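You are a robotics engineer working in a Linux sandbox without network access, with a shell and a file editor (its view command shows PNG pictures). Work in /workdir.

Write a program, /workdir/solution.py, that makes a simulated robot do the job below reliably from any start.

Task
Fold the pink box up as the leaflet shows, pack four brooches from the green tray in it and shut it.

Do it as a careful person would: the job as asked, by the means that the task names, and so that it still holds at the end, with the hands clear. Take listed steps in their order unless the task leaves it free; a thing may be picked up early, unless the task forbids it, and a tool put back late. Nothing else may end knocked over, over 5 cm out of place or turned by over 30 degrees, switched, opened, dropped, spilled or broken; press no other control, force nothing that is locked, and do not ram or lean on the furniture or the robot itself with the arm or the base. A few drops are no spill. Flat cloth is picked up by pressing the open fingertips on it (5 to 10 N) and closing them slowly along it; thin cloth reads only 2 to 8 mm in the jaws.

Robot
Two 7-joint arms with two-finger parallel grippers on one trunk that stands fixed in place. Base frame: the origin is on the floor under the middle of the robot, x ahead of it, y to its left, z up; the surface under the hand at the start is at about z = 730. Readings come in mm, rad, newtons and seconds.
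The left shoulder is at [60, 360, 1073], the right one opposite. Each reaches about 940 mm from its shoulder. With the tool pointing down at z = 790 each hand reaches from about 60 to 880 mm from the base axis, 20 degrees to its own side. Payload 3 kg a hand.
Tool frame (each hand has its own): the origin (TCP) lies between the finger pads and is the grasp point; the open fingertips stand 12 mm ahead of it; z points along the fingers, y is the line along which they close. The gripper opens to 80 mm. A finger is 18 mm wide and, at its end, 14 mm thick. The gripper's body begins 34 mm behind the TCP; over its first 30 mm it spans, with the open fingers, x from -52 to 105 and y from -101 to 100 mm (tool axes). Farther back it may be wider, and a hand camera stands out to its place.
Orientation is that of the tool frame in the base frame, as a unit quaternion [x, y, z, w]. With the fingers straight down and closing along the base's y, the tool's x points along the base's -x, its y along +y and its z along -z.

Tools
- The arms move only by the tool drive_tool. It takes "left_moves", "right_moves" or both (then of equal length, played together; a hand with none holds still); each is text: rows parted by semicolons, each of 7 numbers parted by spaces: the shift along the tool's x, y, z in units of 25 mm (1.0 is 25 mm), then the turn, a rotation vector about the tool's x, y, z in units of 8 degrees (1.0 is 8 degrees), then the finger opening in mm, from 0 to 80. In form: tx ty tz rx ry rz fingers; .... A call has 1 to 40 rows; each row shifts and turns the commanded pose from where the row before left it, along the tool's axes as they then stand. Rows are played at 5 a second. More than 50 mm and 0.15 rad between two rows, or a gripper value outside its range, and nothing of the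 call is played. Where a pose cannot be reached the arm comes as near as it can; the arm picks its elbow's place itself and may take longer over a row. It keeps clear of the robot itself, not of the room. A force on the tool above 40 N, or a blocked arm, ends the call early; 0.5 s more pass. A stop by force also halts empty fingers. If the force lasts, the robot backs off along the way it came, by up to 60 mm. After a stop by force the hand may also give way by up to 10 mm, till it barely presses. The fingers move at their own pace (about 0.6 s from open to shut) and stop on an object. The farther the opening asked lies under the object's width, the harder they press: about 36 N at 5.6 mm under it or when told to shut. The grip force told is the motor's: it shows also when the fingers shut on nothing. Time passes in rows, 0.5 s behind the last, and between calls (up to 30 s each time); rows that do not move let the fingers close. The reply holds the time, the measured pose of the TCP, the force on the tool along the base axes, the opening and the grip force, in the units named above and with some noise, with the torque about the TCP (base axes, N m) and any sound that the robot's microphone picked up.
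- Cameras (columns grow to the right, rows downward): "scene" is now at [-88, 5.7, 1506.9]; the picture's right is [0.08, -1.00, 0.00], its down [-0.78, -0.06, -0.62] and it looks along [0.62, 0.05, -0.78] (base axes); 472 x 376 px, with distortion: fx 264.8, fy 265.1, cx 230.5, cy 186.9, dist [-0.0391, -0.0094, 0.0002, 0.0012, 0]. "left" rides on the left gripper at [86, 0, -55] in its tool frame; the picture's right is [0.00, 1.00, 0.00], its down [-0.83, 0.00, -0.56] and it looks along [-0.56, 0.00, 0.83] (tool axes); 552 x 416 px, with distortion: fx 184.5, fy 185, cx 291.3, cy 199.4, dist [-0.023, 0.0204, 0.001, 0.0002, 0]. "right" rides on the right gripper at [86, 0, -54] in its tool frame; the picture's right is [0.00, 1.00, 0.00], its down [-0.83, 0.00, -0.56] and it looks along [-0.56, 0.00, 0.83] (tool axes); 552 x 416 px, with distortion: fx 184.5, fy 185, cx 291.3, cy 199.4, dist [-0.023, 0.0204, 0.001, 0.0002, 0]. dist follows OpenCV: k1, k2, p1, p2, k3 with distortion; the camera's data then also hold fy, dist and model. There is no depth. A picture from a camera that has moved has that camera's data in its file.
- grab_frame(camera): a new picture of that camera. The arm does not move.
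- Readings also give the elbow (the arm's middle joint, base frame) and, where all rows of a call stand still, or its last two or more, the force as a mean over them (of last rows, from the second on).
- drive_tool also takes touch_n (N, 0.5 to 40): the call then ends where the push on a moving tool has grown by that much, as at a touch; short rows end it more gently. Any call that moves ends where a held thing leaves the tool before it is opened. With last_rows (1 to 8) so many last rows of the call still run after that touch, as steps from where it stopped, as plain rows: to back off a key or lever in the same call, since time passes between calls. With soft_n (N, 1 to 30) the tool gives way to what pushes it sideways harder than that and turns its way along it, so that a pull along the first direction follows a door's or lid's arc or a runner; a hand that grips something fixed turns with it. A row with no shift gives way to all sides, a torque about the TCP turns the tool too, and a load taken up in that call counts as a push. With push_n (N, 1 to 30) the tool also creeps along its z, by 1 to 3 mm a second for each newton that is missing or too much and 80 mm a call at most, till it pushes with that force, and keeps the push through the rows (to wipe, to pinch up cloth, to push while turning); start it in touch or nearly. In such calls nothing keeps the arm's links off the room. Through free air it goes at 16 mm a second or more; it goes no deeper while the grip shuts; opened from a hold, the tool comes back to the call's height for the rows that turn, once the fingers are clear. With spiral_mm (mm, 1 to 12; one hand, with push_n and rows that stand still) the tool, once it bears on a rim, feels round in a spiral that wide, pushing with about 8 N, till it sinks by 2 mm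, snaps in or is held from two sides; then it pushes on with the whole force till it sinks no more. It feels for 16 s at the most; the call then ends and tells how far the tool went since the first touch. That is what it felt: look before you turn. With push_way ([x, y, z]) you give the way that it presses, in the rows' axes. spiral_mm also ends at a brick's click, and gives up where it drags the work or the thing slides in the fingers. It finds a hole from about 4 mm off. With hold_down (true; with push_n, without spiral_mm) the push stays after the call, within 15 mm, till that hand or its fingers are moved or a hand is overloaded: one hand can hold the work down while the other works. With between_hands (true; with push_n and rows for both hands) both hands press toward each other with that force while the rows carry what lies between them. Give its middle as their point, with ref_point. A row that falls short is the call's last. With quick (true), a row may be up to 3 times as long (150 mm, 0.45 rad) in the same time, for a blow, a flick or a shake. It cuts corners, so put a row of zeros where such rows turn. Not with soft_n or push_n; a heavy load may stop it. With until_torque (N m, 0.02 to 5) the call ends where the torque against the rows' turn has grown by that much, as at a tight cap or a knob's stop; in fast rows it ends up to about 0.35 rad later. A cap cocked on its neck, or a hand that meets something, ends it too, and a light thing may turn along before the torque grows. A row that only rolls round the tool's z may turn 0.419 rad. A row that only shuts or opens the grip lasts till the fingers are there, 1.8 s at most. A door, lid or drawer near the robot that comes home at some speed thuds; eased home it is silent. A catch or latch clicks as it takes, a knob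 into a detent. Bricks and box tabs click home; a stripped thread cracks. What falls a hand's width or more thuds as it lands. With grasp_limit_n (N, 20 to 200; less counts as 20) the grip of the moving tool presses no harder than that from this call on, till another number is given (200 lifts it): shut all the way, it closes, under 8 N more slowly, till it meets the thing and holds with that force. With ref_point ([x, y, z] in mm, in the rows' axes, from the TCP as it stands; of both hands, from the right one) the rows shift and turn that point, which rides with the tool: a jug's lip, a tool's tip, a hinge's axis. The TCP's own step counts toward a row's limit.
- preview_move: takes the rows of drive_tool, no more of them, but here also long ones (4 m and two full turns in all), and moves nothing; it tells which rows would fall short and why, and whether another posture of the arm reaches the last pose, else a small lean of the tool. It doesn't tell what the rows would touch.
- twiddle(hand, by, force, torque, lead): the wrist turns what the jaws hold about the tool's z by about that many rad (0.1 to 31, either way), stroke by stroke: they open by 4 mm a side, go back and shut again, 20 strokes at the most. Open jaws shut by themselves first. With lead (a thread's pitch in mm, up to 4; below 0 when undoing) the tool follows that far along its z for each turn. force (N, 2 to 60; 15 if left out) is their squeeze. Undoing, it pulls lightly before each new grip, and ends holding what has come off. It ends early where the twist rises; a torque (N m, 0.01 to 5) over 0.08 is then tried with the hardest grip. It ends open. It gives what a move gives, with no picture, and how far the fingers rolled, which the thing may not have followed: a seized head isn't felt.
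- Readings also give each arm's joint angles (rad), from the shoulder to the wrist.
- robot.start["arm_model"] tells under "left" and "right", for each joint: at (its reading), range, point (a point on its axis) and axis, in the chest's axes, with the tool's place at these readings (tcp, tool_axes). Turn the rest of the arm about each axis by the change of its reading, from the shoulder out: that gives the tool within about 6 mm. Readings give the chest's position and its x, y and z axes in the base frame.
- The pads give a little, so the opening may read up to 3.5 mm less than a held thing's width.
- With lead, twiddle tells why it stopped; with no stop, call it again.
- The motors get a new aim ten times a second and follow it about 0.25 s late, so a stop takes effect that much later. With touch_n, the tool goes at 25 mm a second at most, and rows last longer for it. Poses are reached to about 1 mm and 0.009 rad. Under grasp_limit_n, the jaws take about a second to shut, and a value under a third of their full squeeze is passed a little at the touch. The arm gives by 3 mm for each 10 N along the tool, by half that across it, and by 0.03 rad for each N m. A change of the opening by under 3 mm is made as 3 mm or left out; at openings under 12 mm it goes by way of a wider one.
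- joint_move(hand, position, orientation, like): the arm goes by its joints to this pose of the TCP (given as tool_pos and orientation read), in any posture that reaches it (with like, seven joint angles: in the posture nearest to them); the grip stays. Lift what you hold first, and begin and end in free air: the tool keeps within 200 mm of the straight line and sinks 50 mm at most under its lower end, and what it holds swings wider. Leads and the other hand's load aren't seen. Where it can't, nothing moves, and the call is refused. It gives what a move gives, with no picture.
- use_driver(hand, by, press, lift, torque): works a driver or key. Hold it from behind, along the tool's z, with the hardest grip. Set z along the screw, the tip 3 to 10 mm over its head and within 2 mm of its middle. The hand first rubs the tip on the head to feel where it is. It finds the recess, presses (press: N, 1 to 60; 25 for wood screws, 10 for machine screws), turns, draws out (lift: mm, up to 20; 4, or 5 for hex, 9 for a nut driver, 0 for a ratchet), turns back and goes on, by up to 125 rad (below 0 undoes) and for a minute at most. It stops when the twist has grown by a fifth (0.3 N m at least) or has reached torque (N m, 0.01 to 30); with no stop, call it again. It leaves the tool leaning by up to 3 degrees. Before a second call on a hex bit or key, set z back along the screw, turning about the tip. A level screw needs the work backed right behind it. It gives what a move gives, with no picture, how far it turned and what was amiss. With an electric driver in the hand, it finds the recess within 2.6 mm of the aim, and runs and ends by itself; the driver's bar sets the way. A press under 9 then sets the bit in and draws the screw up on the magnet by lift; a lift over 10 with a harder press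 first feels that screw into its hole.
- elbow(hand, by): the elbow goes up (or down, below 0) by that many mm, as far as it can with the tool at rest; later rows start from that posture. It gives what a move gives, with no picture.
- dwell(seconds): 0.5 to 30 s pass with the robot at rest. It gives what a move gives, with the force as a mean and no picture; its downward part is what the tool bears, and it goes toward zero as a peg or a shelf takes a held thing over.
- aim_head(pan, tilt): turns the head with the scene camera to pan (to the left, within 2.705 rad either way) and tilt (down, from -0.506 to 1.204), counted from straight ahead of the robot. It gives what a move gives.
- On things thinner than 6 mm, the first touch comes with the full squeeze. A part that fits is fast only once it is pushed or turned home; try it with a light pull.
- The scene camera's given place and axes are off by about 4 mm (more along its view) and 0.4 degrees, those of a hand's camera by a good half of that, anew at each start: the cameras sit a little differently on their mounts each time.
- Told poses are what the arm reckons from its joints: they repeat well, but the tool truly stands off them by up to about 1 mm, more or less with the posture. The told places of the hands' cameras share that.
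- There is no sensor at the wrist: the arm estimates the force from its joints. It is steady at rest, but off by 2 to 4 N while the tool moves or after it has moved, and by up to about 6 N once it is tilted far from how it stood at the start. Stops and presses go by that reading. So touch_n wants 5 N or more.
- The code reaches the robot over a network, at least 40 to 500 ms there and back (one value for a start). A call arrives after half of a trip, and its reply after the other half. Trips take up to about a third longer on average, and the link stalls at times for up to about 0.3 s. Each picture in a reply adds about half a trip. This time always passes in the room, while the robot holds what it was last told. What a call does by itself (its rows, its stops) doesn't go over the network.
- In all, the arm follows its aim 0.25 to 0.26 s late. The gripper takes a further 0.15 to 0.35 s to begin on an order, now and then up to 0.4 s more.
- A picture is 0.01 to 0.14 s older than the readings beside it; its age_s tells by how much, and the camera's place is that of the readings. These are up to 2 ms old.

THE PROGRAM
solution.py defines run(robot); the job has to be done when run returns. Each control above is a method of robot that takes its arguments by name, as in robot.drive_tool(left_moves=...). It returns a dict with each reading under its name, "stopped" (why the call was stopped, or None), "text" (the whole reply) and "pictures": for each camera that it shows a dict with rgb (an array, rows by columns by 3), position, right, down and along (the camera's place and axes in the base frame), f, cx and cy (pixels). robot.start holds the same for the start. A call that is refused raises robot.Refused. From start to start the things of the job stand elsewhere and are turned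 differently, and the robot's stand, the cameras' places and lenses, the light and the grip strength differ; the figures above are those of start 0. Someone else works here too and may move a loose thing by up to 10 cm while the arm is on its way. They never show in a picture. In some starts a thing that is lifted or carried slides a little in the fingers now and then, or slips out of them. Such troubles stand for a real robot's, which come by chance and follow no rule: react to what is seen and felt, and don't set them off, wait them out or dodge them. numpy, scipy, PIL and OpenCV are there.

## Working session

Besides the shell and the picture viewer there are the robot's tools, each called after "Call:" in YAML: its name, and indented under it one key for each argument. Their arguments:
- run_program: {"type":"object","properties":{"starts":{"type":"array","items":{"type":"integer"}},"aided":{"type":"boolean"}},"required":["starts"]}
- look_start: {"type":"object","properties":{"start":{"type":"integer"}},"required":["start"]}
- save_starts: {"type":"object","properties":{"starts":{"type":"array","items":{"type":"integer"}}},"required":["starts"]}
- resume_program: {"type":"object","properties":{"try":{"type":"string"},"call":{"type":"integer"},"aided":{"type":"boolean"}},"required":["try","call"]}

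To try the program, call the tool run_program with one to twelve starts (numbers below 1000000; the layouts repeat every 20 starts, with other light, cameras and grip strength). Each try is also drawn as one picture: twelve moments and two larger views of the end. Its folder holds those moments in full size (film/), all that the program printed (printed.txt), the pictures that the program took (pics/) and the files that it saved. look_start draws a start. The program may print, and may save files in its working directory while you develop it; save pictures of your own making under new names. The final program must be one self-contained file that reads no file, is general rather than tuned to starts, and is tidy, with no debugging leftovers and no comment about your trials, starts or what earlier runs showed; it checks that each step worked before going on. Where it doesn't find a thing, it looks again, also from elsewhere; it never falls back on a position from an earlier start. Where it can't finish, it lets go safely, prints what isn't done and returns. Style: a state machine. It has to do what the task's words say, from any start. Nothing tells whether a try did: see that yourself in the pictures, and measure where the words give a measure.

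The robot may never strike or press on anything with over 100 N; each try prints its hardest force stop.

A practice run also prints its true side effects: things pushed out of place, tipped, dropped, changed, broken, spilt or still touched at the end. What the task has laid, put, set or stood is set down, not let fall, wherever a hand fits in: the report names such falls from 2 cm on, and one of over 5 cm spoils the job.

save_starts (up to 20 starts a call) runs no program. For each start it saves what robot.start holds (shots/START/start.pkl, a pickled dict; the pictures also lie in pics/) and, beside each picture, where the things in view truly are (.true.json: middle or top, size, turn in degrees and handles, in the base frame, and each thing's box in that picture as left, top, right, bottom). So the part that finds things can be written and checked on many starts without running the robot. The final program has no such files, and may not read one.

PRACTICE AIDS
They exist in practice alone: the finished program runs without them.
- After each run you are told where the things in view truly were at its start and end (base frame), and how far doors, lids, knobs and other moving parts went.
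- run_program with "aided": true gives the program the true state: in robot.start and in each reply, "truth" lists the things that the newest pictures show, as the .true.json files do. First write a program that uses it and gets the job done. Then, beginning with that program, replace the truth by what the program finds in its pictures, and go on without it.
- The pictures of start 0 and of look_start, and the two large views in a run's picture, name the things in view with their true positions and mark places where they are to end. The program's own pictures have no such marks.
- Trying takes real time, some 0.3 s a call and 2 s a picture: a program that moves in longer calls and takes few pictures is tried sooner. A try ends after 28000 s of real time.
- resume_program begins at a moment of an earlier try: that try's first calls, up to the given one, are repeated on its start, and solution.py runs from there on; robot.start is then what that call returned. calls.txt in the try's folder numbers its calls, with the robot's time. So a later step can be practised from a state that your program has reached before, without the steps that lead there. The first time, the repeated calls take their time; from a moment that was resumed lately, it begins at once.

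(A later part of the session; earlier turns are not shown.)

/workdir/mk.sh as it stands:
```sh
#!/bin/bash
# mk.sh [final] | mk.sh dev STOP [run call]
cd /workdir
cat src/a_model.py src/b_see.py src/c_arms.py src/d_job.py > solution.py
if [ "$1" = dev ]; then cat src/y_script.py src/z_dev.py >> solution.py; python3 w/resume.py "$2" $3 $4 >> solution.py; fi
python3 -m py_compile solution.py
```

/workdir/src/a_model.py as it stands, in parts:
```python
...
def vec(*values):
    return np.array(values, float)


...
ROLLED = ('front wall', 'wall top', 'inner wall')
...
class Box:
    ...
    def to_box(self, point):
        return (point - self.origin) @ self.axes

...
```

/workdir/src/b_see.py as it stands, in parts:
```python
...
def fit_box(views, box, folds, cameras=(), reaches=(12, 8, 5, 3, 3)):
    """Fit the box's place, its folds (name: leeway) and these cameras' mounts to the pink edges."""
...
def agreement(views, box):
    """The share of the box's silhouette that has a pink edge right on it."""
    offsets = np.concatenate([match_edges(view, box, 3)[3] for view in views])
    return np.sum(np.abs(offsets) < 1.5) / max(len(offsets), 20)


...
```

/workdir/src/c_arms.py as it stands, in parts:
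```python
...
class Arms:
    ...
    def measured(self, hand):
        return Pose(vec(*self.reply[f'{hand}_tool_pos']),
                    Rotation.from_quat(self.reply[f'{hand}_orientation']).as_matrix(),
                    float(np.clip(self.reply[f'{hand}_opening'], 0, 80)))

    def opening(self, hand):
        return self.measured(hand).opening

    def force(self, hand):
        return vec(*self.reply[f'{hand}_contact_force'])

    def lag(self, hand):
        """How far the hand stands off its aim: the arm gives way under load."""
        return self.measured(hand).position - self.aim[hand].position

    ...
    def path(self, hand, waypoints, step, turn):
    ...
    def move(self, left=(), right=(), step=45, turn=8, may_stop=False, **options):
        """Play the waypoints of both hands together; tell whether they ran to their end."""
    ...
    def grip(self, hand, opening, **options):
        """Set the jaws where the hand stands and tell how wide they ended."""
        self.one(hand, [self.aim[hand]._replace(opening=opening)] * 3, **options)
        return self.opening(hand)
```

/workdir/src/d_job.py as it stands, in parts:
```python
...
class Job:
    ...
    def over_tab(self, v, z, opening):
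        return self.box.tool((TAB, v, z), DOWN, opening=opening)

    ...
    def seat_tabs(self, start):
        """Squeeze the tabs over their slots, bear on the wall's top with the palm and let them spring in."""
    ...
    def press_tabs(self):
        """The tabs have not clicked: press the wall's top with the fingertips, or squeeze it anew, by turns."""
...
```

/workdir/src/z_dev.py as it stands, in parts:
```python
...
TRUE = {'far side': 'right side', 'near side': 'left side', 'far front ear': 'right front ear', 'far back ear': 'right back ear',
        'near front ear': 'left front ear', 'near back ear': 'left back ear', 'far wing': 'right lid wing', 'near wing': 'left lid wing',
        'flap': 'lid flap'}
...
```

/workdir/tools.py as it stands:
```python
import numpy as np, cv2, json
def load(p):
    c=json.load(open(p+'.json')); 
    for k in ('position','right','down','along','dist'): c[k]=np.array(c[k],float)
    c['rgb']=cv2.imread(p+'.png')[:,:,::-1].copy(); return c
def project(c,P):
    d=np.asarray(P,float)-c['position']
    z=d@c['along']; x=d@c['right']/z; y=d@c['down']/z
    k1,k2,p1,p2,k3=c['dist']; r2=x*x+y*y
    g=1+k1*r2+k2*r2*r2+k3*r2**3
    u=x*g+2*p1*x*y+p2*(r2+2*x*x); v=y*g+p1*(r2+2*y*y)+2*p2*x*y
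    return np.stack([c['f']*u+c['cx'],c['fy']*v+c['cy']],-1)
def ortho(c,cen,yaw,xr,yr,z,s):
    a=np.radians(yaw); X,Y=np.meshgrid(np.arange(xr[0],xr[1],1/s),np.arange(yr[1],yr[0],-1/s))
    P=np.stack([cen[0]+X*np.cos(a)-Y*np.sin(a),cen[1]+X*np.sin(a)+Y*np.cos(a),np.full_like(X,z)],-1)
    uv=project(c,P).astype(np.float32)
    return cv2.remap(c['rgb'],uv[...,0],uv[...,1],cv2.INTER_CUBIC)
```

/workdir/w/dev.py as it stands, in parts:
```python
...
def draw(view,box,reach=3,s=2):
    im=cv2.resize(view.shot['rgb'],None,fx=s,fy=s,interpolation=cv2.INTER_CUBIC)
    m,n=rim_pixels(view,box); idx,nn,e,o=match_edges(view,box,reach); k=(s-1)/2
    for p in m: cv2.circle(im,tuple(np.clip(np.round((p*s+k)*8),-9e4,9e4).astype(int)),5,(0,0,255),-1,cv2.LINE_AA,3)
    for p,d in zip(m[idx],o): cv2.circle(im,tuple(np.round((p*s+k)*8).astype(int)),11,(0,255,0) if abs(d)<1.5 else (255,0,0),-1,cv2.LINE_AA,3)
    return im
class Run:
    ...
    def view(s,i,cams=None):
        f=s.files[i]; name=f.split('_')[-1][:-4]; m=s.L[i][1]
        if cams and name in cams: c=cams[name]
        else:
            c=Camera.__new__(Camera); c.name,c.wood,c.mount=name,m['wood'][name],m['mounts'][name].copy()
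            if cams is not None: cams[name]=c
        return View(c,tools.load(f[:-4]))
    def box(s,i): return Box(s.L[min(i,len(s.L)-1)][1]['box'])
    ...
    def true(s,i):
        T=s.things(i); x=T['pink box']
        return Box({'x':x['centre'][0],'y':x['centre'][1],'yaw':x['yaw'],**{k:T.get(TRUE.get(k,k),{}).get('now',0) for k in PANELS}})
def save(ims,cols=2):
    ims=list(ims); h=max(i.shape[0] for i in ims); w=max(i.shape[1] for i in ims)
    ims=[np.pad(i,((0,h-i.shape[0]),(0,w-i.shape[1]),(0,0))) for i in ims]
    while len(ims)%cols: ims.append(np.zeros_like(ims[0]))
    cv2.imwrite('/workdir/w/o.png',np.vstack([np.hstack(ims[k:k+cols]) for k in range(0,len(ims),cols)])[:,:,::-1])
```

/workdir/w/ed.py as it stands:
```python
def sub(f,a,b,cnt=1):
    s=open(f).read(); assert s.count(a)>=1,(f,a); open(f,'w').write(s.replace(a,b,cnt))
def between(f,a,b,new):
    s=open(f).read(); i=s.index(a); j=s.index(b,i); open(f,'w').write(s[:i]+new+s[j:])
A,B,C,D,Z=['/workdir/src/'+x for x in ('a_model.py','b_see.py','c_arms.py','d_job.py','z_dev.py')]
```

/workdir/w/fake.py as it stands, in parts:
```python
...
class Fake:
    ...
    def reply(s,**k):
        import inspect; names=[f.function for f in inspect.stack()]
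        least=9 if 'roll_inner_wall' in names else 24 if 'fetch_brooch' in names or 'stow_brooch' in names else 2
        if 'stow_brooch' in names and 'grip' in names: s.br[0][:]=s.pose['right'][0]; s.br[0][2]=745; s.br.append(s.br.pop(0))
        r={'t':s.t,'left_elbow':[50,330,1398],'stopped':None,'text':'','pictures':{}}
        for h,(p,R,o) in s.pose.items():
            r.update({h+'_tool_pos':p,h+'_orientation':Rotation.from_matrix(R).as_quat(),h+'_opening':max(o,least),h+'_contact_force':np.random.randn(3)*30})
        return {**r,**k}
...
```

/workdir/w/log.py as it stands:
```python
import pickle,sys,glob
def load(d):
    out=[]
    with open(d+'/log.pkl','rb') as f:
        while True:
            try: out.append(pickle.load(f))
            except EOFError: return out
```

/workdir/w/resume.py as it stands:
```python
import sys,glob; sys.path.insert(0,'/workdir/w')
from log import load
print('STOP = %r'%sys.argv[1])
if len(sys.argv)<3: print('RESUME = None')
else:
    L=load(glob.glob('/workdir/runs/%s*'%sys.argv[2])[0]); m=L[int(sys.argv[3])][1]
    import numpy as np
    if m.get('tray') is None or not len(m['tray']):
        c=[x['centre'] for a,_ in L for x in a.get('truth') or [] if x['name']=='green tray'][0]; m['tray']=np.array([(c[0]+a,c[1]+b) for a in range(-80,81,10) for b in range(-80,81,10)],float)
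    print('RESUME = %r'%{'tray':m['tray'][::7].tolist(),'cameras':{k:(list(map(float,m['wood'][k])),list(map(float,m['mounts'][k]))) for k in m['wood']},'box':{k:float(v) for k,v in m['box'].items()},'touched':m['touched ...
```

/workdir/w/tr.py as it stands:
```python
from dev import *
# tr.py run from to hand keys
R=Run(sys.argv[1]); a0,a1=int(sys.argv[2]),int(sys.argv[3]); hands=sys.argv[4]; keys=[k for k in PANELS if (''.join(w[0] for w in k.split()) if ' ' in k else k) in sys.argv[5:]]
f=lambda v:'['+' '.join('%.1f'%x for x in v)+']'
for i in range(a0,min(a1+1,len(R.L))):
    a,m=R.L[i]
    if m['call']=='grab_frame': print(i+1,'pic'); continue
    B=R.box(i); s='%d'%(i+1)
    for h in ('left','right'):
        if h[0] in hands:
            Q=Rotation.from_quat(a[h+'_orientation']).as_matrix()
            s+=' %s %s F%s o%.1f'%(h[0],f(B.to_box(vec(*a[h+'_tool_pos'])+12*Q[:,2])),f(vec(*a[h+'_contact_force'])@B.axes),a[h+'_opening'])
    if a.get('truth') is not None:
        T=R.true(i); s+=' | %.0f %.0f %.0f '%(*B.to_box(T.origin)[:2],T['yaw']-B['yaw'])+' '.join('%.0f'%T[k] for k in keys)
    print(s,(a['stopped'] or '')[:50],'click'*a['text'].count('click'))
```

```bash
cd /workdir && cat > src/y_script.py <<'E'


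def script(job, r):
    arms = job.arms
    def say(tag):
        T = r.truth
        print(tag, 'F', arms.force('right') @ job.box.axes, 'o', arms.opening('right'), 'z %.1f' % (job.box.to_box(arms.measured('right').position)[2] - 12), 'aim %.1f' % (job.box.to_box(arms.aim['right'].position)[2] - 12), [T[k]['now'] for k in ROLLED], [T.get(TRUE[k], {}).get('now') for k in ('far side', 'near side')], arms.clicks, (arms.reply['stopped'] or '')[30:60])
    arms.clicks = 0
    def go(z, o, n=1, **k):
        arms.move(right=[job.over_tab(-67.5, z, o)] * n, step=2, may_stop=True, **k)
        say('z%s o%s' % (z, o))
    go(15, 12.5, 3)
    for z in (8, 6, 4, 2, 1, 0, -1, -2):
        if z < 4 and arms.clicks < 2:
            arms.grip('right', 0, may_stop=True); say('  shut')
            arms.grip('right', 12.5, may_stop=True); say('  open')
        go(z, 12.5)
E
./mk.sh dev script 066_start38 150; cd w; python3 tr.py 066_start38 143 152 r fw wt iw fs ns ffe nfe| cut -c1-170;  python3 tr.py 066_start34 143 152 r fw wt iw fs ns ffe nfe| cut -c1-170; python3 tr.py 066_start31 147 160 r fw wt iw fs ns ffe nfe| cut -c1-170; cut -c1-150 ../runs/066_start31/dev.txt
```

```text
144 r [42.5 -170.6 35.9] F[-2.3 -1.8 -3.1] o0.0 | 1 -0 0 20 9 8 84 0 88 82 86  
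145 r [42.0 -107.3 84.9] F[-4.3 -2.8 -0.8] o0.0 | 1 1 0 69 8 7 84 0 88 82 86  
146 r [42.4 -86.4 75.6] F[-4.3 -2.5 0.3] o0.0 | 1 1 0 85 5 4 84 0 89 82 89  
147 r [43.4 -56.6 48.0] F[-1.5 -4.3 9.7] o37.0 | 1 2 0 91 50 42 84 0 100 83 98  
148 r [43.3 -56.5 46.7] F[-0.5 -4.4 6.8] o37.0 | 1 2 0 91 53 41 84 0 98 84 98  
149 r [42.7 -54.8 35.1] F[-1.4 -2.9 5.7] o37.0 | 1 2 0 91 48 74 84 0 94 84 94  
150 r [43.3 -57.1 22.2] F[-1.5 -0.4 11.6] o31.4 | 1 -0 0 91 46 99 86 0 92 86 92  
151 r [42.9 -68.6 17.3] F[-3.0 0.0 4.7] o8.8 | -0 -0 0 90 59 120 88 0 90 88 90  
152 r [42.8 -69.3 9.9] F[-2.0 -2.1 8.8] o13.8 | -0 -3 0 90 53 120 88 0 90 88 90  
153 r [43.2 -68.9 9.5] F[-1.7 -2.2 5.7] o9.0 | 1 -0 -1 91 58 121 88 0 90 88 90  
144 r [41.7 -188.4 2.2] F[-0.9 -3.6 -1.1] o0.0 | 0 2 -0 0 -0 0 77 0 87 84 88  
145 r [42.1 -170.0 36.5] F[-1.1 -0.1 -1.8] o0.0 | 0 1 -0 20 10 9 84 0 87 84 88  
146 r [42.6 -107.2 84.5] F[-0.3 0.2 0.4] o0.0 | 0 2 -0 69 8 7 84 0 87 84 88  
147 r [42.2 -84.9 75.9] F[-1.3 -1.4 1.1] o0.0 | 0 2 -0 86 5 4 84 0 89 84 89  
148 r [43.3 -56.7 49.0] F[-1.0 -2.2 8.3] o39.0 | 0 3 -0 92 60 25 84 0 106 84 104  
149 r [43.4 -55.7 48.3] F[0.9 -1.2 6.6] o39.2 | 0 4 -0 92 62 25 84 0 105 84 104  
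150 r [45.6 -54.3 45.9] F[-4.2 -6.7 24.3] o39.0 | 1 7 -0 91 48 53 85 0 103 85 102  
151 r [42.7 -58.0 16.6] F[-0.5 0.6 1.8] o30.7 | -1 2 -0 88 80 71 88 0 89 88 89  
152 r [43.0 -68.8 15.4] F[-0.1 2.6 2.8] o9.0 | -1 1 -0 90 70 110 88 0 90 88 90  
153 r [43.1 -67.9 7.8] F[1.0 0.4 4.4] o13.8 | -1 -0 -0 90 70 104 88 0 90 88 90  
148 r [42.0 -205.3 13.7] F[0.1 -0.8 -0.8] o0.0 | -0 7 -0 0 -0 0 84 0 85 85 88  
149 r [42.3 -200.9 2.4] F[-1.1 0.4 -0.1] o0.0 | 1 7 -0 0 -0 0 78 0 85 85 88  
150 r [42.4 -188.3 3.0] F[-0.5 -0.7 0.0] o0.0 | 1 7 -0 0 -0 0 78 0 85 85 87  
151 r [42.9 -170.9 36.6] F[0.9 -0.1 -1.6] o0.0 | 1 7 -0 1 0 0 84 0 85 85 87  
152 r [42.8 -107.5 84.9] F[-2.1 -0.9 -1.2] o0.0 | 1 7 -0 1 -0 0 84 0 85 85 87  
153 r [42.6 -86.3 75.2] F[-1.3 -0.9 -1.3] o0.0 | 1 7 -0 1 -0 0 84 0 85 85 87  
154 r [43.0 -56.5 43.9] F[-2.2 -0.0 -0.3] o37.0 | 1 7 -0 1 -0 0 84 0 85 84 87  
155 r [43.1 -56.5 44.1] F[-2.1 -0.4 -0.4] o37.0 | 1 7 -0 1 -0 0 83 0 85 84 87  
156 r [42.6 -55.6 30.8] F[1.0 -0.6 -0.4] o37.0 | 1 7 -0 1 -0 0 83 0 85 84 87  
157 r [43.3 -59.2 15.7] F[0.2 -0.3 0.7] o31.0 | 1 7 -0 1 -0 0 83 0 85 84 87  
158 r [43.1 -68.9 15.3] F[-1.6 1.3 2.2] o2.7 | 4 4 -2 1 -0 0 84 0 88 84 87  
159 r [42.8 -63.6 9.4] F[-0.4 -0.1 0.4] o21.7 | 4 5 -2 1 -0 0 83 0 85 84 87  
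160 r [43.5 -69.6 9.5] F[-1.0 1.2 0.1] o2.7 | 5 3 -2 1 -0 0 83 0 88 84 87  
161 r [42.7 -63.2 9.5] F[-1.5 -0.6 1.1] o21.7 | 4 5 -2 1 -0 0 83 0 85 84 87  
[12 t27] slide_blank m-1.0 a-1.00 true 591 211 y-16 err -0.3 -1.4 0.3 |
[22 t46] slide_blank m0.1 a0.82 true 510 196 y-5 err -1.2 -6.6 -0.1 |
[24] let_go
[29 t56] slide_blank m0.1 a0.81 true 510 196 y-5 err -1.2 -6.2 -0.2 |
[38 t69] fold_side 1 m0.0 a0.82 true 493 185 y-2 err -0.7 -6.6 0.1 |
[62 t121] fold_side -1 m0.0 a0.82 true 491 186 y0 err -0.3 -6.3 -0.5 | fs 82/83 fbe -20/-22 ffe -22/-22
[88 t176] fold_ear 1 -1 m0.0 a0.79 true 495 188 y-2 err -0.4 -4.8 0.1 | fs 82/82 fbe -20/-22 ffe -22/-22 ns 85/84 nbe -28/-30 nfe -31/-30
[102 t204] fold_ear 1 1 m0.0 a0.81 true 494 188 y-2 err -0.1 -4.4 -0.2 | fs 82/83 fbe -20/-22 ffe 105/85 ns 85/83 nbe -28/-30 nfe -31/-30
[116 t232] fold_ear -1 -1 m0.0 a0.81 true 493 188 y-2 err -0.0 -5.8 -0.8 | fs 82/83 fbe 90/92 ffe 105/85 ns 85/83 nbe -28/-30 nfe -31/-30
[130 t259] fold_ear -1 1 m0.1 a0.78 true 493 187 y-3 err 0.2 -5.9 -0.3 | fs 82/83 fbe 90/91 ffe 105/85 ns 85/84 nbe -28/-30 nfe 81/88
[144 t287] lock_front m0.1 a0.82 true 492 186 y-3 err -0.1 -6.3 -0.8 | fs 82/83 fbe 90/91 ffe 105/85 ns 85/85 nbe 90/92 nfe 81/88
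[168] let_go
[173 t352] lock_front m0.0 a0.85 true 498 183 y-6 err -0.0 -2.1 -0.5 | fw 5/1 wt -10/-0 iw -8/0 fs 82/83 fbe 90/91 ffe 105/85 ns 85/84 nbe 90/92 nfe 8
[196 t406] slide_box m0.0 a0.68 true 500 183 y-6 err -0.4 0.2 -0.8 | fw 90/89 wt 90/85 iw 90/94 fs 90/89 fbe 90/90 ffe 90/90 ns 90/89 nbe 90/91 nfe 90
[208 t443] fold_wing 1 m0.0 a0.66 true 487 90 y0 err -0.0 0.8 -0.4 | fw 90/89 wt 90/84 iw 90/95 fs 90/89 fbe 90/90 ffe 90/90 ns 90/89 nbe 90/91 nfe 90
[233 t500] fold_wing -1 m0.0 a0.67 true 489 92 y1 err -0.4 0.5 -0.6 | fw 90/89 wt 90/84 iw 90/95 fs 90/89 fw 90/90 fbe 90/90 ffe 90/90 ns 90/89 nbe 90
[258 t558] fold_flap m0.0 a0.76 true 490 92 y0 err 0.2 0.4 0.0 | fw 90/89 wt 90/84 iw 90/95 fs 90/89 fw 90/90 fbe 90/90 ffe 90/90 ns 90/89 nw 90/90 nb
[282 t610] raise_back_wall m0.0 a0.82 true 490 92 y0 err -0.6 -3.1 -0.4 | fw 90/89 wt 90/84 iw 90/95 flap 67/71 fs 90/89 fw 90/90 fbe 90/90 ffe 90/90 
[297 t647] fetch_brooch 0 m0.0 a0.74 true 490 90 y0 err -0.0 -4.5 -1.1 | fw 90/89 wt 90/83 iw 90/96 bw 31/90 lid 5/0 flap 67/71 fs 90/89 fw 90/90 fbe 
[317 t697] fetch_brooch 1 m0.1 a0.72 true 490 90 y0 err -0.9 -6.3 -1.4 | fw 90/89 wt 90/83 iw 90/96 bw 31/36 lid 5/0 flap 67/71 fs 90/89 fw 90/90 fbe 
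    packed [[-0.0, 38.0]]
[337 t745] fetch_brooch 2 m0.2 a0.69 true 490 90 y0 err -0.6 -6.5 -1.3 | fw 90/89 wt 90/83 iw 90/96 bw 31/36 lid 5/0 flap 67/71 fs 90/89 fw 90/90 fbe 
    packed [[-0.0, -20.0], [-0.0, 38.0]]
[353 t782] stow_brooch 2 m0.1 a0.71 true 490 90 y0 err -0.5 -6.5 -1.3 | fw 90/89 wt 90/83 iw 90/96 bw 31/36 lid 5/0 flap 67/71 fs 90/89 fw 90/90 fbe 9
    packed [[-0.0, -20.0], [-1.0, 37.0]]
[363 t814] fetch_brooch 3 m0.1 a0.67 true 490 90 y0 err -0.2 -6.5 -1.1 | fw 90/89 wt 90/83 iw 90/96 bw 31/36 lid 5/0 flap 67/71 fs 90/89 fw 90/90 fbe 
    packed [[-1.0, -20.0], [-1.0, 38.0], [44.0, 9.0]]
[383 t862] shut_lid m0.2 a0.69 true 490 90 y0 err -0.6 -6.4 -1.2 | fw 90/89 wt 90/83 iw 90/96 bw 31/36 lid 5/0 flap 67/71 fs 90/89 fw 90/90 fbe 90/90 
    packed [[-0.0, -19.0], [-0.0, 38.0], [-43.0, 8.0], [44.0, 9.0]]
[401 t915] None m0.1 a0.81 true 491 87 y-1 err 0.5 -0.8 -0.0 | fw 90/89 wt 90/83 iw 90/96 bw 87/87 lid 109/90 flap 88/89 fs 90/89 fw 90/90 fbe 90/90 f
    packed [[-0.0, -19.0], [-0.0, 38.0], [-43.0, 8.0], [44.0, 9.0]]
{'scene': array([0., 0., 0., 0., 0., 0.]), 'right': array([ 3.1,  1.3,  0.2, -0.2,  0.3,  0. ]), 'left': array([ 2.9, -0.1,  5.2, -0. ,  0.3,  0.3])} 
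```

Call:
resume_program:
  try: "066_start38"
  call: 151
  aided: true

```text
start 38: the program ran to its end; ended at 307 s after 17 calls; force stops 2, the hardest at 41 N; side effects: brooch box roll is still touched; picture: runs/067_start38/film.png
truly, at the start (base frame, mm): pink box middle [573.0, 254.0, 731.0], turned -9.0 degrees; brooch middle [558.0, -191.0, 746.0], turned -105.0 degrees; pink box inside top [573.0, 256.0, 733.0], turned -9.0 degrees; brooch middle [486.0, -171.0, 746.0], turned -25.0 degrees; brooch middle [506.0, -99.0, 746.0], turned 15.0 degrees; brooch middle [578.0, -119.0, 746.0], turned -65.0 degrees; pink box back wall middle [587.0, 349.0, 731.0], turned to -0.0 degrees (shut 90.0, open 0.0); box leaflet middle [817.0, 264.0, 863.0], turned -93.0 degrees; pink box right back ear middle [692.0, 333.0, 731.0], turned to 0.0 degrees (shut 90.0, open 0.0); pink box right side middle [678.0, 238.0, 731.0], turned to -0.0 degrees (shut 90.0, open 0.0); pink box lid middle [601.0, 439.0, 731.0], turned to 0.0 degrees (shut 90.0, open 0.0); pink box right lid wing middle [696.0, 428.0, 731.0], turned to 0.0 degrees (shut 90.0, open 0.0); pink box left back ear middle [483.0, 364.0, 731.0], turned to 0.0 degrees (shut 90.0, open 0.0); pink box left side middle [468.0, 270.0, 731.0], turned to -0.0 degrees (shut 90.0, open 0.0); pink box front wall middle [559.0, 159.0, 731.0], turned to -0.0 degrees (shut 90.0, open 0.0); pink box right front ear middle [664.0, 142.0, 731.0], turned to -0.0 degrees (shut 90.0, open 0.0)
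truly, at the end (base frame, mm): pink box middle [462.0, 200.0, 732.0], turned 2.0 degrees; brooch middle [558.0, -191.0, 746.0], turned -105.0 degrees; pink box inside top [462.0, 202.0, 733.0], turned 2.0 degrees; brooch middle [486.0, -171.0, 746.0], turned -25.0 degrees; brooch middle [506.0, -99.0, 746.0], turned 15.0 degrees; brooch middle [578.0, -119.0, 746.0], turned -65.0 degrees; pink box right front ear middle [517.0, 134.0, 756.0], turned to 89.6 degrees (shut 90.0, open 0.0); pink box inner wall middle [464.0, 135.0, 757.0], turned to 91.7 degrees (shut 90.0, open 0.0); pink box front wall middle [465.0, 128.0, 756.0], turned to 89.4 degrees (shut 90.0, open 0.0); pink box wall top middle [464.0, 132.0, 781.0], turned to 87.5 degrees (shut 90.0, open 0.0); pink box right side middle [544.0, 203.0, 756.0], turned to 89.2 degrees (shut 90.0, open 0.0); pink box left front ear middle [412.0, 130.0, 756.0], turned to 89.6 degrees (shut 90.0, open 0.0); pink box right lid wing middle [550.0, 394.0, 732.0], turned to 0.4 degrees (shut 90.0, open 0.0); pink box right back ear middle [514.0, 270.0, 757.0], turned to 89.7 degrees (shut 90.0, open 0.0); pink box left side middle [380.0, 197.0, 756.0], turned to 89.2 degrees (shut 90.0, open 0.0); pink box lid middle [455.0, 387.0, 732.0], turned to 0.0 degrees (shut 90.0, open 0.0)
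truly, parts that move: pink box back wall turns from 90 (shut) to 0 (open) degrees: -0 at the start, -0.2 to 0.3 on the way, 0 at the end; pink box right back ear turns from 90 (shut) to 0 (open) degrees: 0 at the start, -44.3 to 172 on the way, 89.7 at the end; pink box right side turns from 90 (shut) to 0 (open) degrees: -0 at the start, -0 to 151.6 on the way, 89.2 at the end; pink box lid turns from 90 (shut) to 0 (open) degrees: 0 at the start, -0.7 to 0.1 on the way, 0 at the end; pink box right lid wing turns from 90 (shut) to 0 (open) degrees: 0 at the start, 0 to 0.4 on the way, 0.4 at the end; pink box left back ear turns from 90 (shut) to 0 (open) degrees: 0 at the start, -42.4 to 172 on the way, 90.5 at the end; pink box left side turns from 90 (shut) to 0 (open) degrees: -0 at the start, -0 to 151 on the way, 89.2 at the end; pink box front wall turns from 90 (shut) to 0 (open) degrees: -0 at the start, -0 to 91.3 on the way, 89.4 at the end
z15 o12.5 F [-2.8 -1.7  4.1] o 11.7 z 12.6 aim 15.0 [90.5, 54.9, 120.5] [87.7, 87.7] 0 
z8 o12.5 F [-4.4 -5.  12.7] o 11.8 z 9.5 aim 8.0 [90.4, 56.0, 119.7] [87.8, 87.8] 0 
z6 o12.5 F [-5.  -5.9 16.9] o 12.0 z 9.3 aim 6.0 [90.5, 56.5, 119.1] [87.8, 87.8] 0 
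z4 o12.5 F [-4.6 -7.1 20.2] o 12.2 z 9.1 aim 4.0 [90.5, 57.8, 117.7] [87.9, 87.9] 0 
  shut F [-4.7 -4.9 19.8] o 8.8 z 9.4 aim 4.0 [90.5, 61.1, 118.4] [88.0, 88.0] 0 
  open F [-2.   0.2  2.2] o 11.4 z 9.8 aim 4.0 [90.4, 57.1, 119.4] [87.8, 87.8] 0 
z2 o12.5 F [-6.  -2.4 20.8] o 11.8 z 9.1 aim 2.0 [90.0, 63.7, 112.9] [88.1, 88.1] 0 
  shut F [-3.7 -1.1 18.7] o 9.0 z 8.9 aim 2.0 [90.2, 66.4, 113.5] [88.2, 88.2] 0 
  open F [-2.7 -0.5  1.4] o 11.0 z 9.3 aim 9.3 [90.1, 62.9, 114.5] [88.0, 88.0] 0 
z1 o12.5 F [-5.6 -2.  34.6] o 11.5 z 8.2 aim 1.0 [89.7, 69.9, 107.3] [88.3, 88.3] 0 
  shut F [-5.9 -2.8 35. ] o 10.6 z 8.1 aim 1.0 [89.8, 70.0, 107.9] [88.3, 88.3] 0 
  open F [-3.7  0.1  3.6] o 12.8 z 8.8 aim 1.0 [90.3, 64.7, 112.1] [88.1, 88.1] 0 
z0 o12.5 F [-4.1 -4.4 34.6] o 12.6 z 8.0 aim 0.0 [90.4, 69.7, 106.8] [88.4, 88.4] 0 
  shut F [-3.9 -3.9 34. ] o 10.1 z 8.2 aim 0.0 [89.8, 69.8, 108.3] [88.3, 88.3] 0 
  open F [-3.1  0.4 -0.5] o 12.0 z 8.5 aim 8.5 [89.8, 70.4, 108.3] [88.4, 88.4] 0 
z-1 o12.5 F [-1.1 -0.7  2.4] o 12.0 z 6.7 aim 6.7 [89.4, 87.5, 91.7] [89.2, 89.2] 2  the force on the tool passed 
z-2 o12.5 F [-1.4 -0.8 16.8] o 12.0 z 6.2 aim -2.0 [89.4, 87.5, 91.7] [89.2, 89.2] 2
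```

```bash
cd /workdir && cat > /tmp/e.py <<'E'
import sys; sys.path.insert(0,'/workdir/w')
from ed import *
between(D,"    def seat_tabs(self, start):","    def press_tabs(self):",'''    def seat_tabs(self, start):
        """Squeeze the tabs over their slots and bear on the wall's top with the palm, ever harder, till both click."""
        arms = self.arms

        def jaws(z, opening, rows=1):
            return [self.over_tab(-67.5, z, opening)] * rows

        arms.move(right=jaws(start, 12.5, 3) + jaws(6, 12.5), step=2, may_stop=True)
        for last, z in ((6, 2), (2, -2), (-2, -5), (-5, -8), (-8, -9), (-9, -9)):
            squeeze = jaws(last, 0, 3) + jaws(last, 12.5, 3) if arms.clicks < 2 else []
            arms.move(right=squeeze + jaws(z - 0.5, 12.5) + jaws(z, 12.5), step=2, may_stop=True)
            if arms.clicks >= 2 and z <= -5:
                break
        arms.move(right=jaws(8, 12.5) + jaws(10, 80, 3) + jaws(90, 80), step=15)

''')
open('/workdir/src/y_script.py','w').write('''

def script(job, r):
    arms = job.arms; move = arms.move
    def say(tag):
        T = r.truth; x = T['pink box']; p = job.box.to_box(vec(*x['centre']))
        print(tag, 'F', arms.force('right') @ job.box.axes, 'o', arms.opening('right'), 'z %.1f' % (job.box.to_box(arms.measured('right').position)[2] - 12), 'lag', arms.lag('right'), [T[k]['now'] for k in ROLLED], arms.clicks, (arms.reply['stopped'] or '')[30:60])
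    def moving(*a, **k):
        x = move(*a, **k); say(x); return x
    arms.move = moving; arms.clicks = 0
    job.seat_tabs(15)
''')
E
python3 /tmp/e.py && ./mk.sh dev script 066_start38 150
```

```text
(no output)
```

Call:
resume_program:
  try: "066_start38"
  call: 151
  aided: true

```text
start 38: the program ran to its end; ended at 297 s after 6 calls; force stops 1, the hardest at 40 N; side effects: none; picture: runs/068_start38/film.png
truly, at the start (base frame, mm): pink box middle [573.0, 254.0, 731.0], turned -9.0 degrees; brooch middle [558.0, -191.0, 746.0], turned -105.0 degrees; pink box inside top [573.0, 256.0, 733.0], turned -9.0 degrees; brooch middle [486.0, -171.0, 746.0], turned -25.0 degrees; brooch middle [506.0, -99.0, 746.0], turned 15.0 degrees; brooch middle [578.0, -119.0, 746.0], turned -65.0 degrees; pink box back wall middle [587.0, 349.0, 731.0], turned to -0.0 degrees (shut 90.0, open 0.0); box leaflet middle [817.0, 264.0, 863.0], turned -93.0 degrees; pink box right back ear middle [692.0, 333.0, 731.0], turned to 0.0 degrees (shut 90.0, open 0.0); pink box right side middle [678.0, 238.0, 731.0], turned to -0.0 degrees (shut 90.0, open 0.0); pink box lid middle [601.0, 439.0, 731.0], turned to 0.0 degrees (shut 90.0, open 0.0); pink box right lid wing middle [696.0, 428.0, 731.0], turned to 0.0 degrees (shut 90.0, open 0.0); pink box left back ear middle [483.0, 364.0, 731.0], turned to 0.0 degrees (shut 90.0, open 0.0); pink box left side middle [468.0, 270.0, 731.0], turned to -0.0 degrees (shut 90.0, open 0.0); pink box front wall middle [559.0, 159.0, 731.0], turned to -0.0 degrees (shut 90.0, open 0.0); pink box right front ear middle [664.0, 142.0, 731.0], turned to -0.0 degrees (shut 90.0, open 0.0)
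truly, at the end (base frame, mm): pink box middle [460.0, 198.0, 732.0], turned 2.0 degrees; brooch middle [558.0, -191.0, 746.0], turned -105.0 degrees; pink box inside top [460.0, 200.0, 733.0], turned 2.0 degrees; brooch middle [486.0, -171.0, 746.0], turned -25.0 degrees; brooch middle [506.0, -99.0, 746.0], turned 15.0 degrees; brooch middle [578.0, -119.0, 746.0], turned -65.0 degrees; pink box wall top middle [462.0, 129.0, 781.0], turned to 87.6 degrees (shut 90.0, open 0.0); pink box right front ear middle [515.0, 132.0, 756.0], turned to 89.6 degrees (shut 90.0, open 0.0); pink box inner wall middle [462.0, 133.0, 757.0], turned to 91.6 degrees (shut 90.0, open 0.0); pink box front wall middle [463.0, 126.0, 756.0], turned to 89.4 degrees (shut 90.0, open 0.0); pink box right side middle [542.0, 201.0, 756.0], turned to 89.1 degrees (shut 90.0, open 0.0); pink box right lid wing middle [549.0, 392.0, 732.0], turned to 0.2 degrees (shut 90.0, open 0.0); pink box right back ear middle [512.0, 268.0, 757.0], turned to 89.9 degrees (shut 90.0, open 0.0); pink box lid middle [453.0, 385.0, 731.0], turned to 0.2 degrees (shut 90.0, open 0.0); pink box left side middle [378.0, 195.0, 756.0], turned to 89.1 degrees (shut 90.0, open 0.0); pink box back wall middle [457.0, 294.0, 732.0], turned to -0.2 degrees (shut 90.0, open 0.0)
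truly, parts that move: pink box back wall turns from 90 (shut) to 0 (open) degrees: -0 at the start, -0.7 to -0 on the way, -0.2 at the end; pink box right back ear turns from 90 (shut) to 0 (open) degrees: 0 at the start, 0 to 90.2 on the way, 89.9 at the end; pink box right side turns from 90 (shut) to 0 (open) degrees: -0 at the start, -0 to 89.1 on the way, 89.1 at the end; pink box lid turns from 90 (shut) to 0 (open) degrees: 0 at the start, -0.3 to 0.2 on the way, 0.2 at the end; pink box right lid wing turns from 90 (shut) to 0 (open) degrees: 0 at the start, 0 to 0.2 on the way, 0.2 at the end; pink box left back ear turns from 90 (shut) to 0 (open) degrees: 0 at the start, 0 to 0 on the way, 0 at the end; pink box left side turns from 90 (shut) to 0 (open) degrees: -0 at the start, -0 to 89.1 on the way, 89.1 at the end; pink box front wall turns from 90 (shut) to 0 (open) degrees: -0 at the start, -0 to 90.5 on the way, 89.4 at the end
True F [-4.6 -4.  16. ] o 12.0 z 9.6 lag [ 0.2 -0.4  3.6] [90.5, 56.4, 119.2] 0 
True F [-3.2 -2.  19.6] o 13.0 z 8.2 lag [0.5 1.7 6.2] [90.5, 68.7, 107.4] 0 
True F [-3.6 -2.  25.3] o 13.0 z 8.2 lag [ 0.7  2.6 10.2] [89.9, 69.8, 108.6] 0 
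False F [-3.  -1.6  2.1] o 9.0 z 8.2 lag [0. 0. 0.] [89.9, 71.7, 108.4] 0  the force on the tool passed 
True F [-5.4 -1.5 27.9] o 12.3 z 6.4 lag [ 1.6  3.8 14.4] [90.2, 87.6, 92.9] 2 
True F [-2.7 -0.9 -1. ] o 80.0 z 89.3 lag [-0.4 -0.5 -0.7] [89.4, 87.6, 91.6] 2
```

```bash
cd /workdir/w && cat dev.py; ls ../runs/066_start31/pics | head -20
```

```text
import sys,time,pickle,glob,json; sys.path[:0]=['/workdir','/workdir/w']
exec(''.join(open('/workdir/src/'+f).read() for f in ('a_model.py','b_see.py','c_arms.py','d_job.py')))
from log import load
import tools
np.set_printoptions(precision=1,suppress=True,linewidth=200)
TRUE = {'far side': 'right side', 'near side': 'left side', 'far front ear': 'right front ear', 'far back ear': 'right back ear',
        'near front ear': 'left front ear', 'near back ear': 'left back ear', 'far wing': 'right lid wing', 'near wing': 'left lid wing','flap': 'lid flap'}
def rundir(r): return sorted(glob.glob("/workdir/runs/%s*"%r.rstrip("/")),key=len)[0]
def draw(view,box,reach=3,s=2):
    im=cv2.resize(view.shot['rgb'],None,fx=s,fy=s,interpolation=cv2.INTER_CUBIC)
    m,n=rim_pixels(view,box); idx,nn,e,o=match_edges(view,box,reach); k=(s-1)/2
    for p in m: cv2.circle(im,tuple(np.clip(np.round((p*s+k)*8),-9e4,9e4).astype(int)),5,(0,0,255),-1,cv2.LINE_AA,3)
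    for p,d in zip(m[idx],o): cv2.circle(im,tuple(np.round((p*s+k)*8).astype(int)),11,(0,255,0) if abs(d)<1.5 else (255,0,0),-1,cv2.LINE_AA,3)
    return im
class Run:
    def __init__(s,r):
        s.d=rundir(r); s.L=load(s.d); fs=sorted(f for f in glob.glob(s.d+'/pics/*.png') if '/000_' not in f)
        s.grabs=[i for i,(a,m) in enumerate(s.L) if m['call']=='grab_frame']
        s.files=dict(zip(s.grabs,fs[len(fs)-len(s.grabs):]))
    def view(s,i,cams=None):
        f=s.files[i]; name=f.split('_')[-1][:-4]; m=s.L[i][1]
        if cams and name in cams: c=cams[name]
        else:
            c=Camera.__new__(Camera); c.name,c.wood,c.mount=name,m['wood'][name],m['mounts'][name].copy()
            if cams is not None: cams[name]=c
        return View(c,tools.load(f[:-4]))
    def box(s,i): return Box(s.L[min(i,len(s.L)-1)][1]['box'])
    def things(s,i):
        T={}
        for a,m in s.L[:i+1]:
            for x in a.get('truth') or []: T[x['name'].replace('pink box ','')]=x
        return T
    def true(s,i):
        T=s.things(i); x=T['pink box']
        return Box({'x':x['centre'][0],'y':x['centre'][1],'yaw':x['yaw'],**{k:T.get(TRUE.get(k,k),{}).get('now',0) for k in PANELS}})
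def save(ims,cols=2):
    ims=list(ims); h=max(i.shape[0] for i in ims); w=max(i.shape[1] for i in ims)
    ims=[np.pad(i,((0,h-i.shape[0]),(0,w-i.shape[1]),(0,0))) for i in ims]
    while len(ims)%cols: ims.append(np.zeros_like(ims[0]))
    cv2.imwrite('/workdir/w/o.png',np.vstack([np.hstack(ims[k:k+cols]) for k in range(0,len(ims),cols)])[:,:,::-1])
000_left.json
000_left.png
000_right.json
000_right.png
000_scene.json
000_scene.png
001_scene.json
001_scene.png
005_right.json
005_right.png
007_right.json
007_right.png
010_left.json
010_left.png
012_left.json
012_left.png
015_left.json
015_left.png
018_left.json
018_left.png
```

```bash
cd /workdir/w && cat > /tmp/q.py <<'E'
import sys; sys.path.insert(0,'/workdir/w')
from dev import *
R=Run('066_start31'); print([g+1 for g in R.grabs][:16])
ims=[]
for i in (20,21):
    if i in R.files:
        v=R.view(i); ims.append(draw(v,R.box(i+2),s=2)); ims.append(cv2.resize(np.uint8(np.dstack([v.pink*200]*3)),None,fx=2,fy=2))
save(ims,2)
E
python3 /tmp/q.py
```

```text
[1, 4, 6, 8, 10, 12, 14, 21, 22, 24, 28, 29, 37, 38, 40, 61]
```

View /workdir/w/o.png

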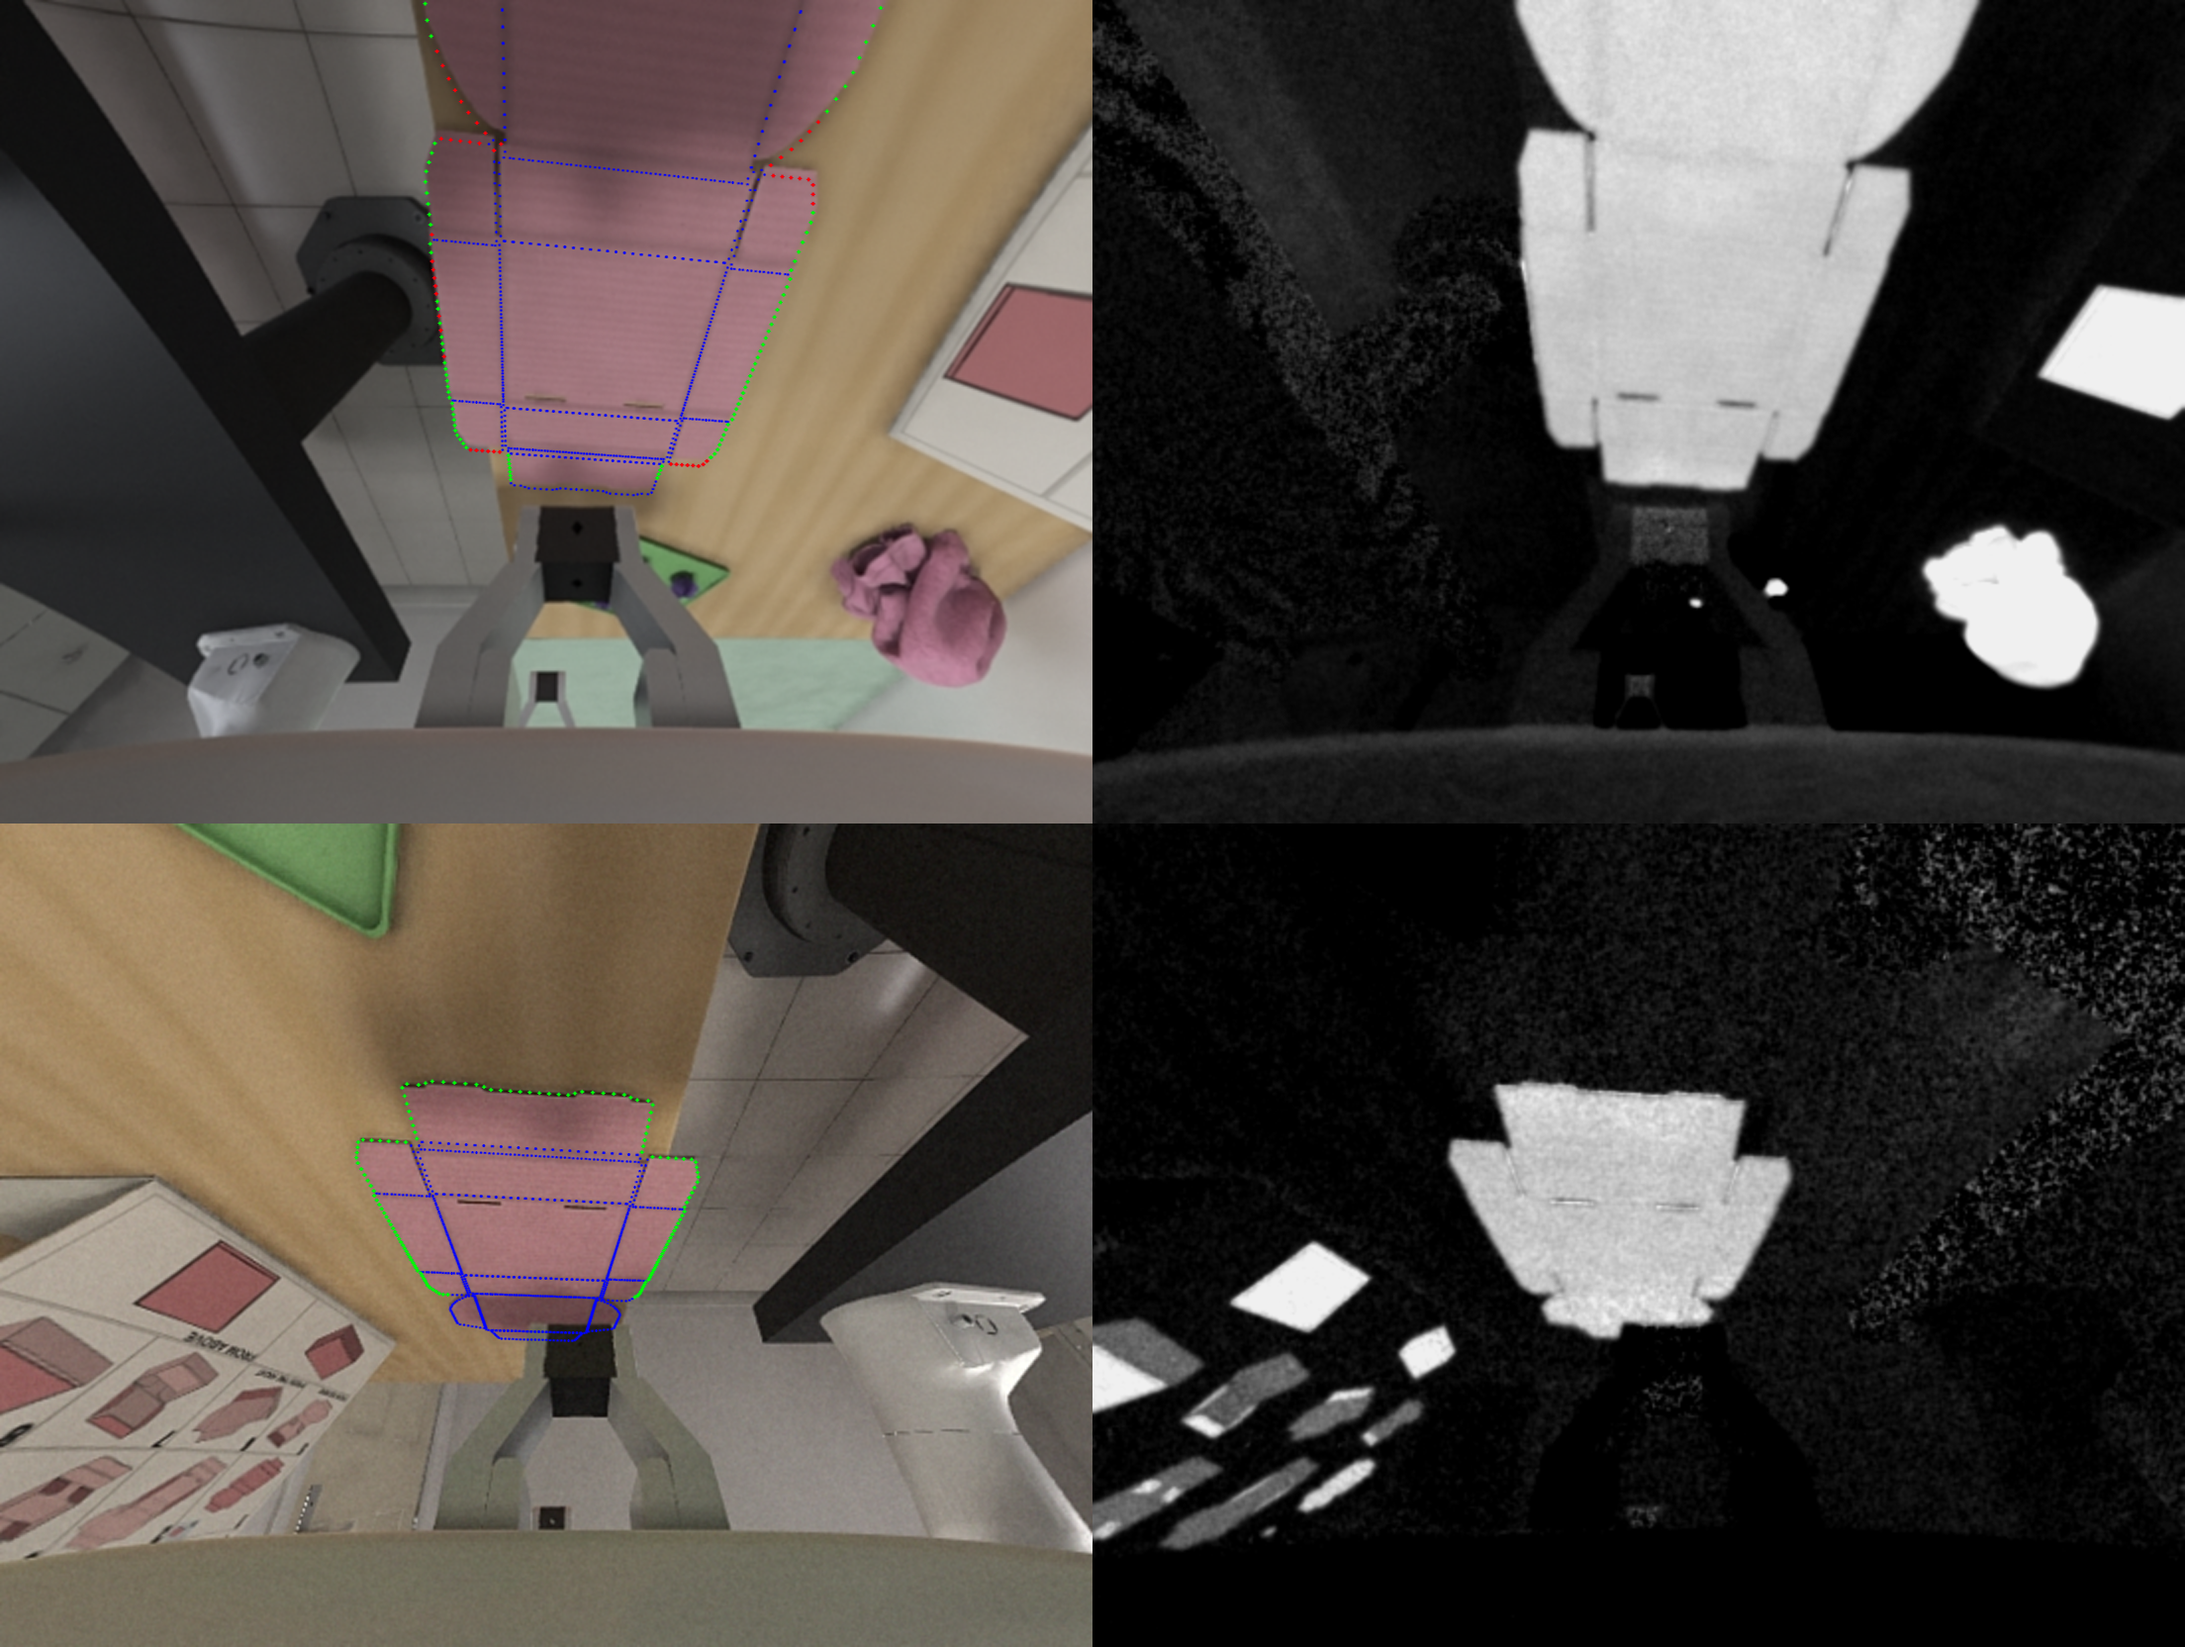

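```bash
cd /workdir/w && cat > /tmp/q.py <<'E'
import sys; sys.path.insert(0,'/workdir/w')
from dev import *
R=Run('066_start31')
for i in range(0,24):
    a,m=R.L[i]
    print(i+1,m['call'],a.get('t'),a.get('right_tool_pos'),a.get('left_tool_pos'),a.get('stopped'), R.files.get(i,'')[-14:], json.load(open(R.files[i][:-3]+'json')).get('age_s') if i in R.files else '')
# per-view fit with zero and with learnt mounts
for i in (3,5,7,9,11,20,21,27,28):
    if i not in R.files: continue
    T=R.true(i); out=''
    for mount in (np.zeros(6),R.L[30][1]['mounts']):
        v=R.view(i); v.camera.mount=mount if not isinstance(mount,dict) else mount[v.camera.name]
        b=fit_box([v],T,{}); out+=' | %.1f %.1f %.1f a%.2f'%(b['x']-T['x'],b['y']-T['y'],b['yaw']-T['yaw'],agreement([v],b))
    print(i+1,v.camera.name,out)
E
python3 /tmp/q.py
```

```text
1 grab_frame None None None None /001_scene.png 0.092
2 drive_tool 5.0 [541.0, -238.6, 978.1] [670.1, 500.5, 951.6] None  
3 drive_tool 8.3 [565.8, 165.0, 931.8] [670.1, 500.3, 951.7] None  
4 grab_frame None None None None /005_right.png 0.072
5 drive_tool 12.3 [515.1, 20.0, 901.5] [670.1, 500.1, 951.6] None  
6 grab_frame None None None None /007_right.png 0.089
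7 drive_tool 18.9 [515.1, 20.1, 901.5] [608.1, 279.0, 951.4] None  
8 grab_frame None None None None s/010_left.png 0.085
9 drive_tool 23.0 [515.1, 20.3, 901.5] [598.3, 281.8, 951.8] None  
10 grab_frame None None None None s/012_left.png 0.099
11 drive_tool 27.1 [515.1, 20.1, 901.5] [602.9, 259.3, 951.6] None  
12 grab_frame None None None None s/015_left.png 0.093
13 drive_tool 32.8 [551.3, 67.2, 814.6] [641.7, 388.4, 814.8] None  
14 grab_frame None None None None s/018_left.png 0.079
15 drive_tool 34.8 [551.0, 68.2, 755.2] [641.6, 388.8, 755.3] None  
16 drive_tool 36.4 [551.6, 67.8, 747.8] [641.8, 389.5, 747.5] None  
17 drive_tool 40.9 [485.0, 40.5, 747.8] [485.4, 375.7, 747.8] stopped in row 18 (left hand): the force on the tool passed its limit at 40 N (the readings are from after the stop); the commanded pose is now the measured one  
18 drive_tool 42.7 [485.2, 41.1, 841.8] [485.1, 375.4, 842.1] None  
19 drive_tool 44.0 [466.2, -16.3, 901.0] [485.5, 375.6, 843.2] None  
20 drive_tool 45.8 [466.2, -16.4, 901.0] [486.1, 237.1, 951.9] None  
21 grab_frame None None None None s/026_left.png 0.097
22 grab_frame None None None None /028_right.png 0.082
23 drive_tool 49.5 [496.1, 43.8, 814.3] [526.0, 375.3, 814.7] None  
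24 grab_frame None None None None s/030_left.png 0.098
4 right  | -0.8 -2.7 0.4 a0.99 | -0.3 -1.6 0.3 a1.00
6 right  | -1.1 -7.0 0.3 a1.00 | -2.0 -6.3 0.1 a1.00
8 left  | 1.3 -1.9 0.5 a0.70 | -0.1 -1.4 0.2 a1.00
10 left  | -3.9 -2.0 0.3 a0.57 | -0.2 -0.9 0.3 a0.99
12 left  | -1.4 1.0 0.2 a0.69 | -0.5 -1.5 0.2 a0.99
21 left  | -0.4 0.6 -0.1 a0.63 | -1.0 -1.5 -0.1 a0.95
22 right  | -0.1 -7.3 0.1 a0.99 | -1.1 -6.9 -0.1 a0.99
28 left  | 1.0 0.8 -0.2 a0.61 | -0.5 -1.5 -0.1 a0.87
29 right  | -0.3 -7.1 0.1 a1.00 | -1.3 -6.6 -0.2 a1.00
```

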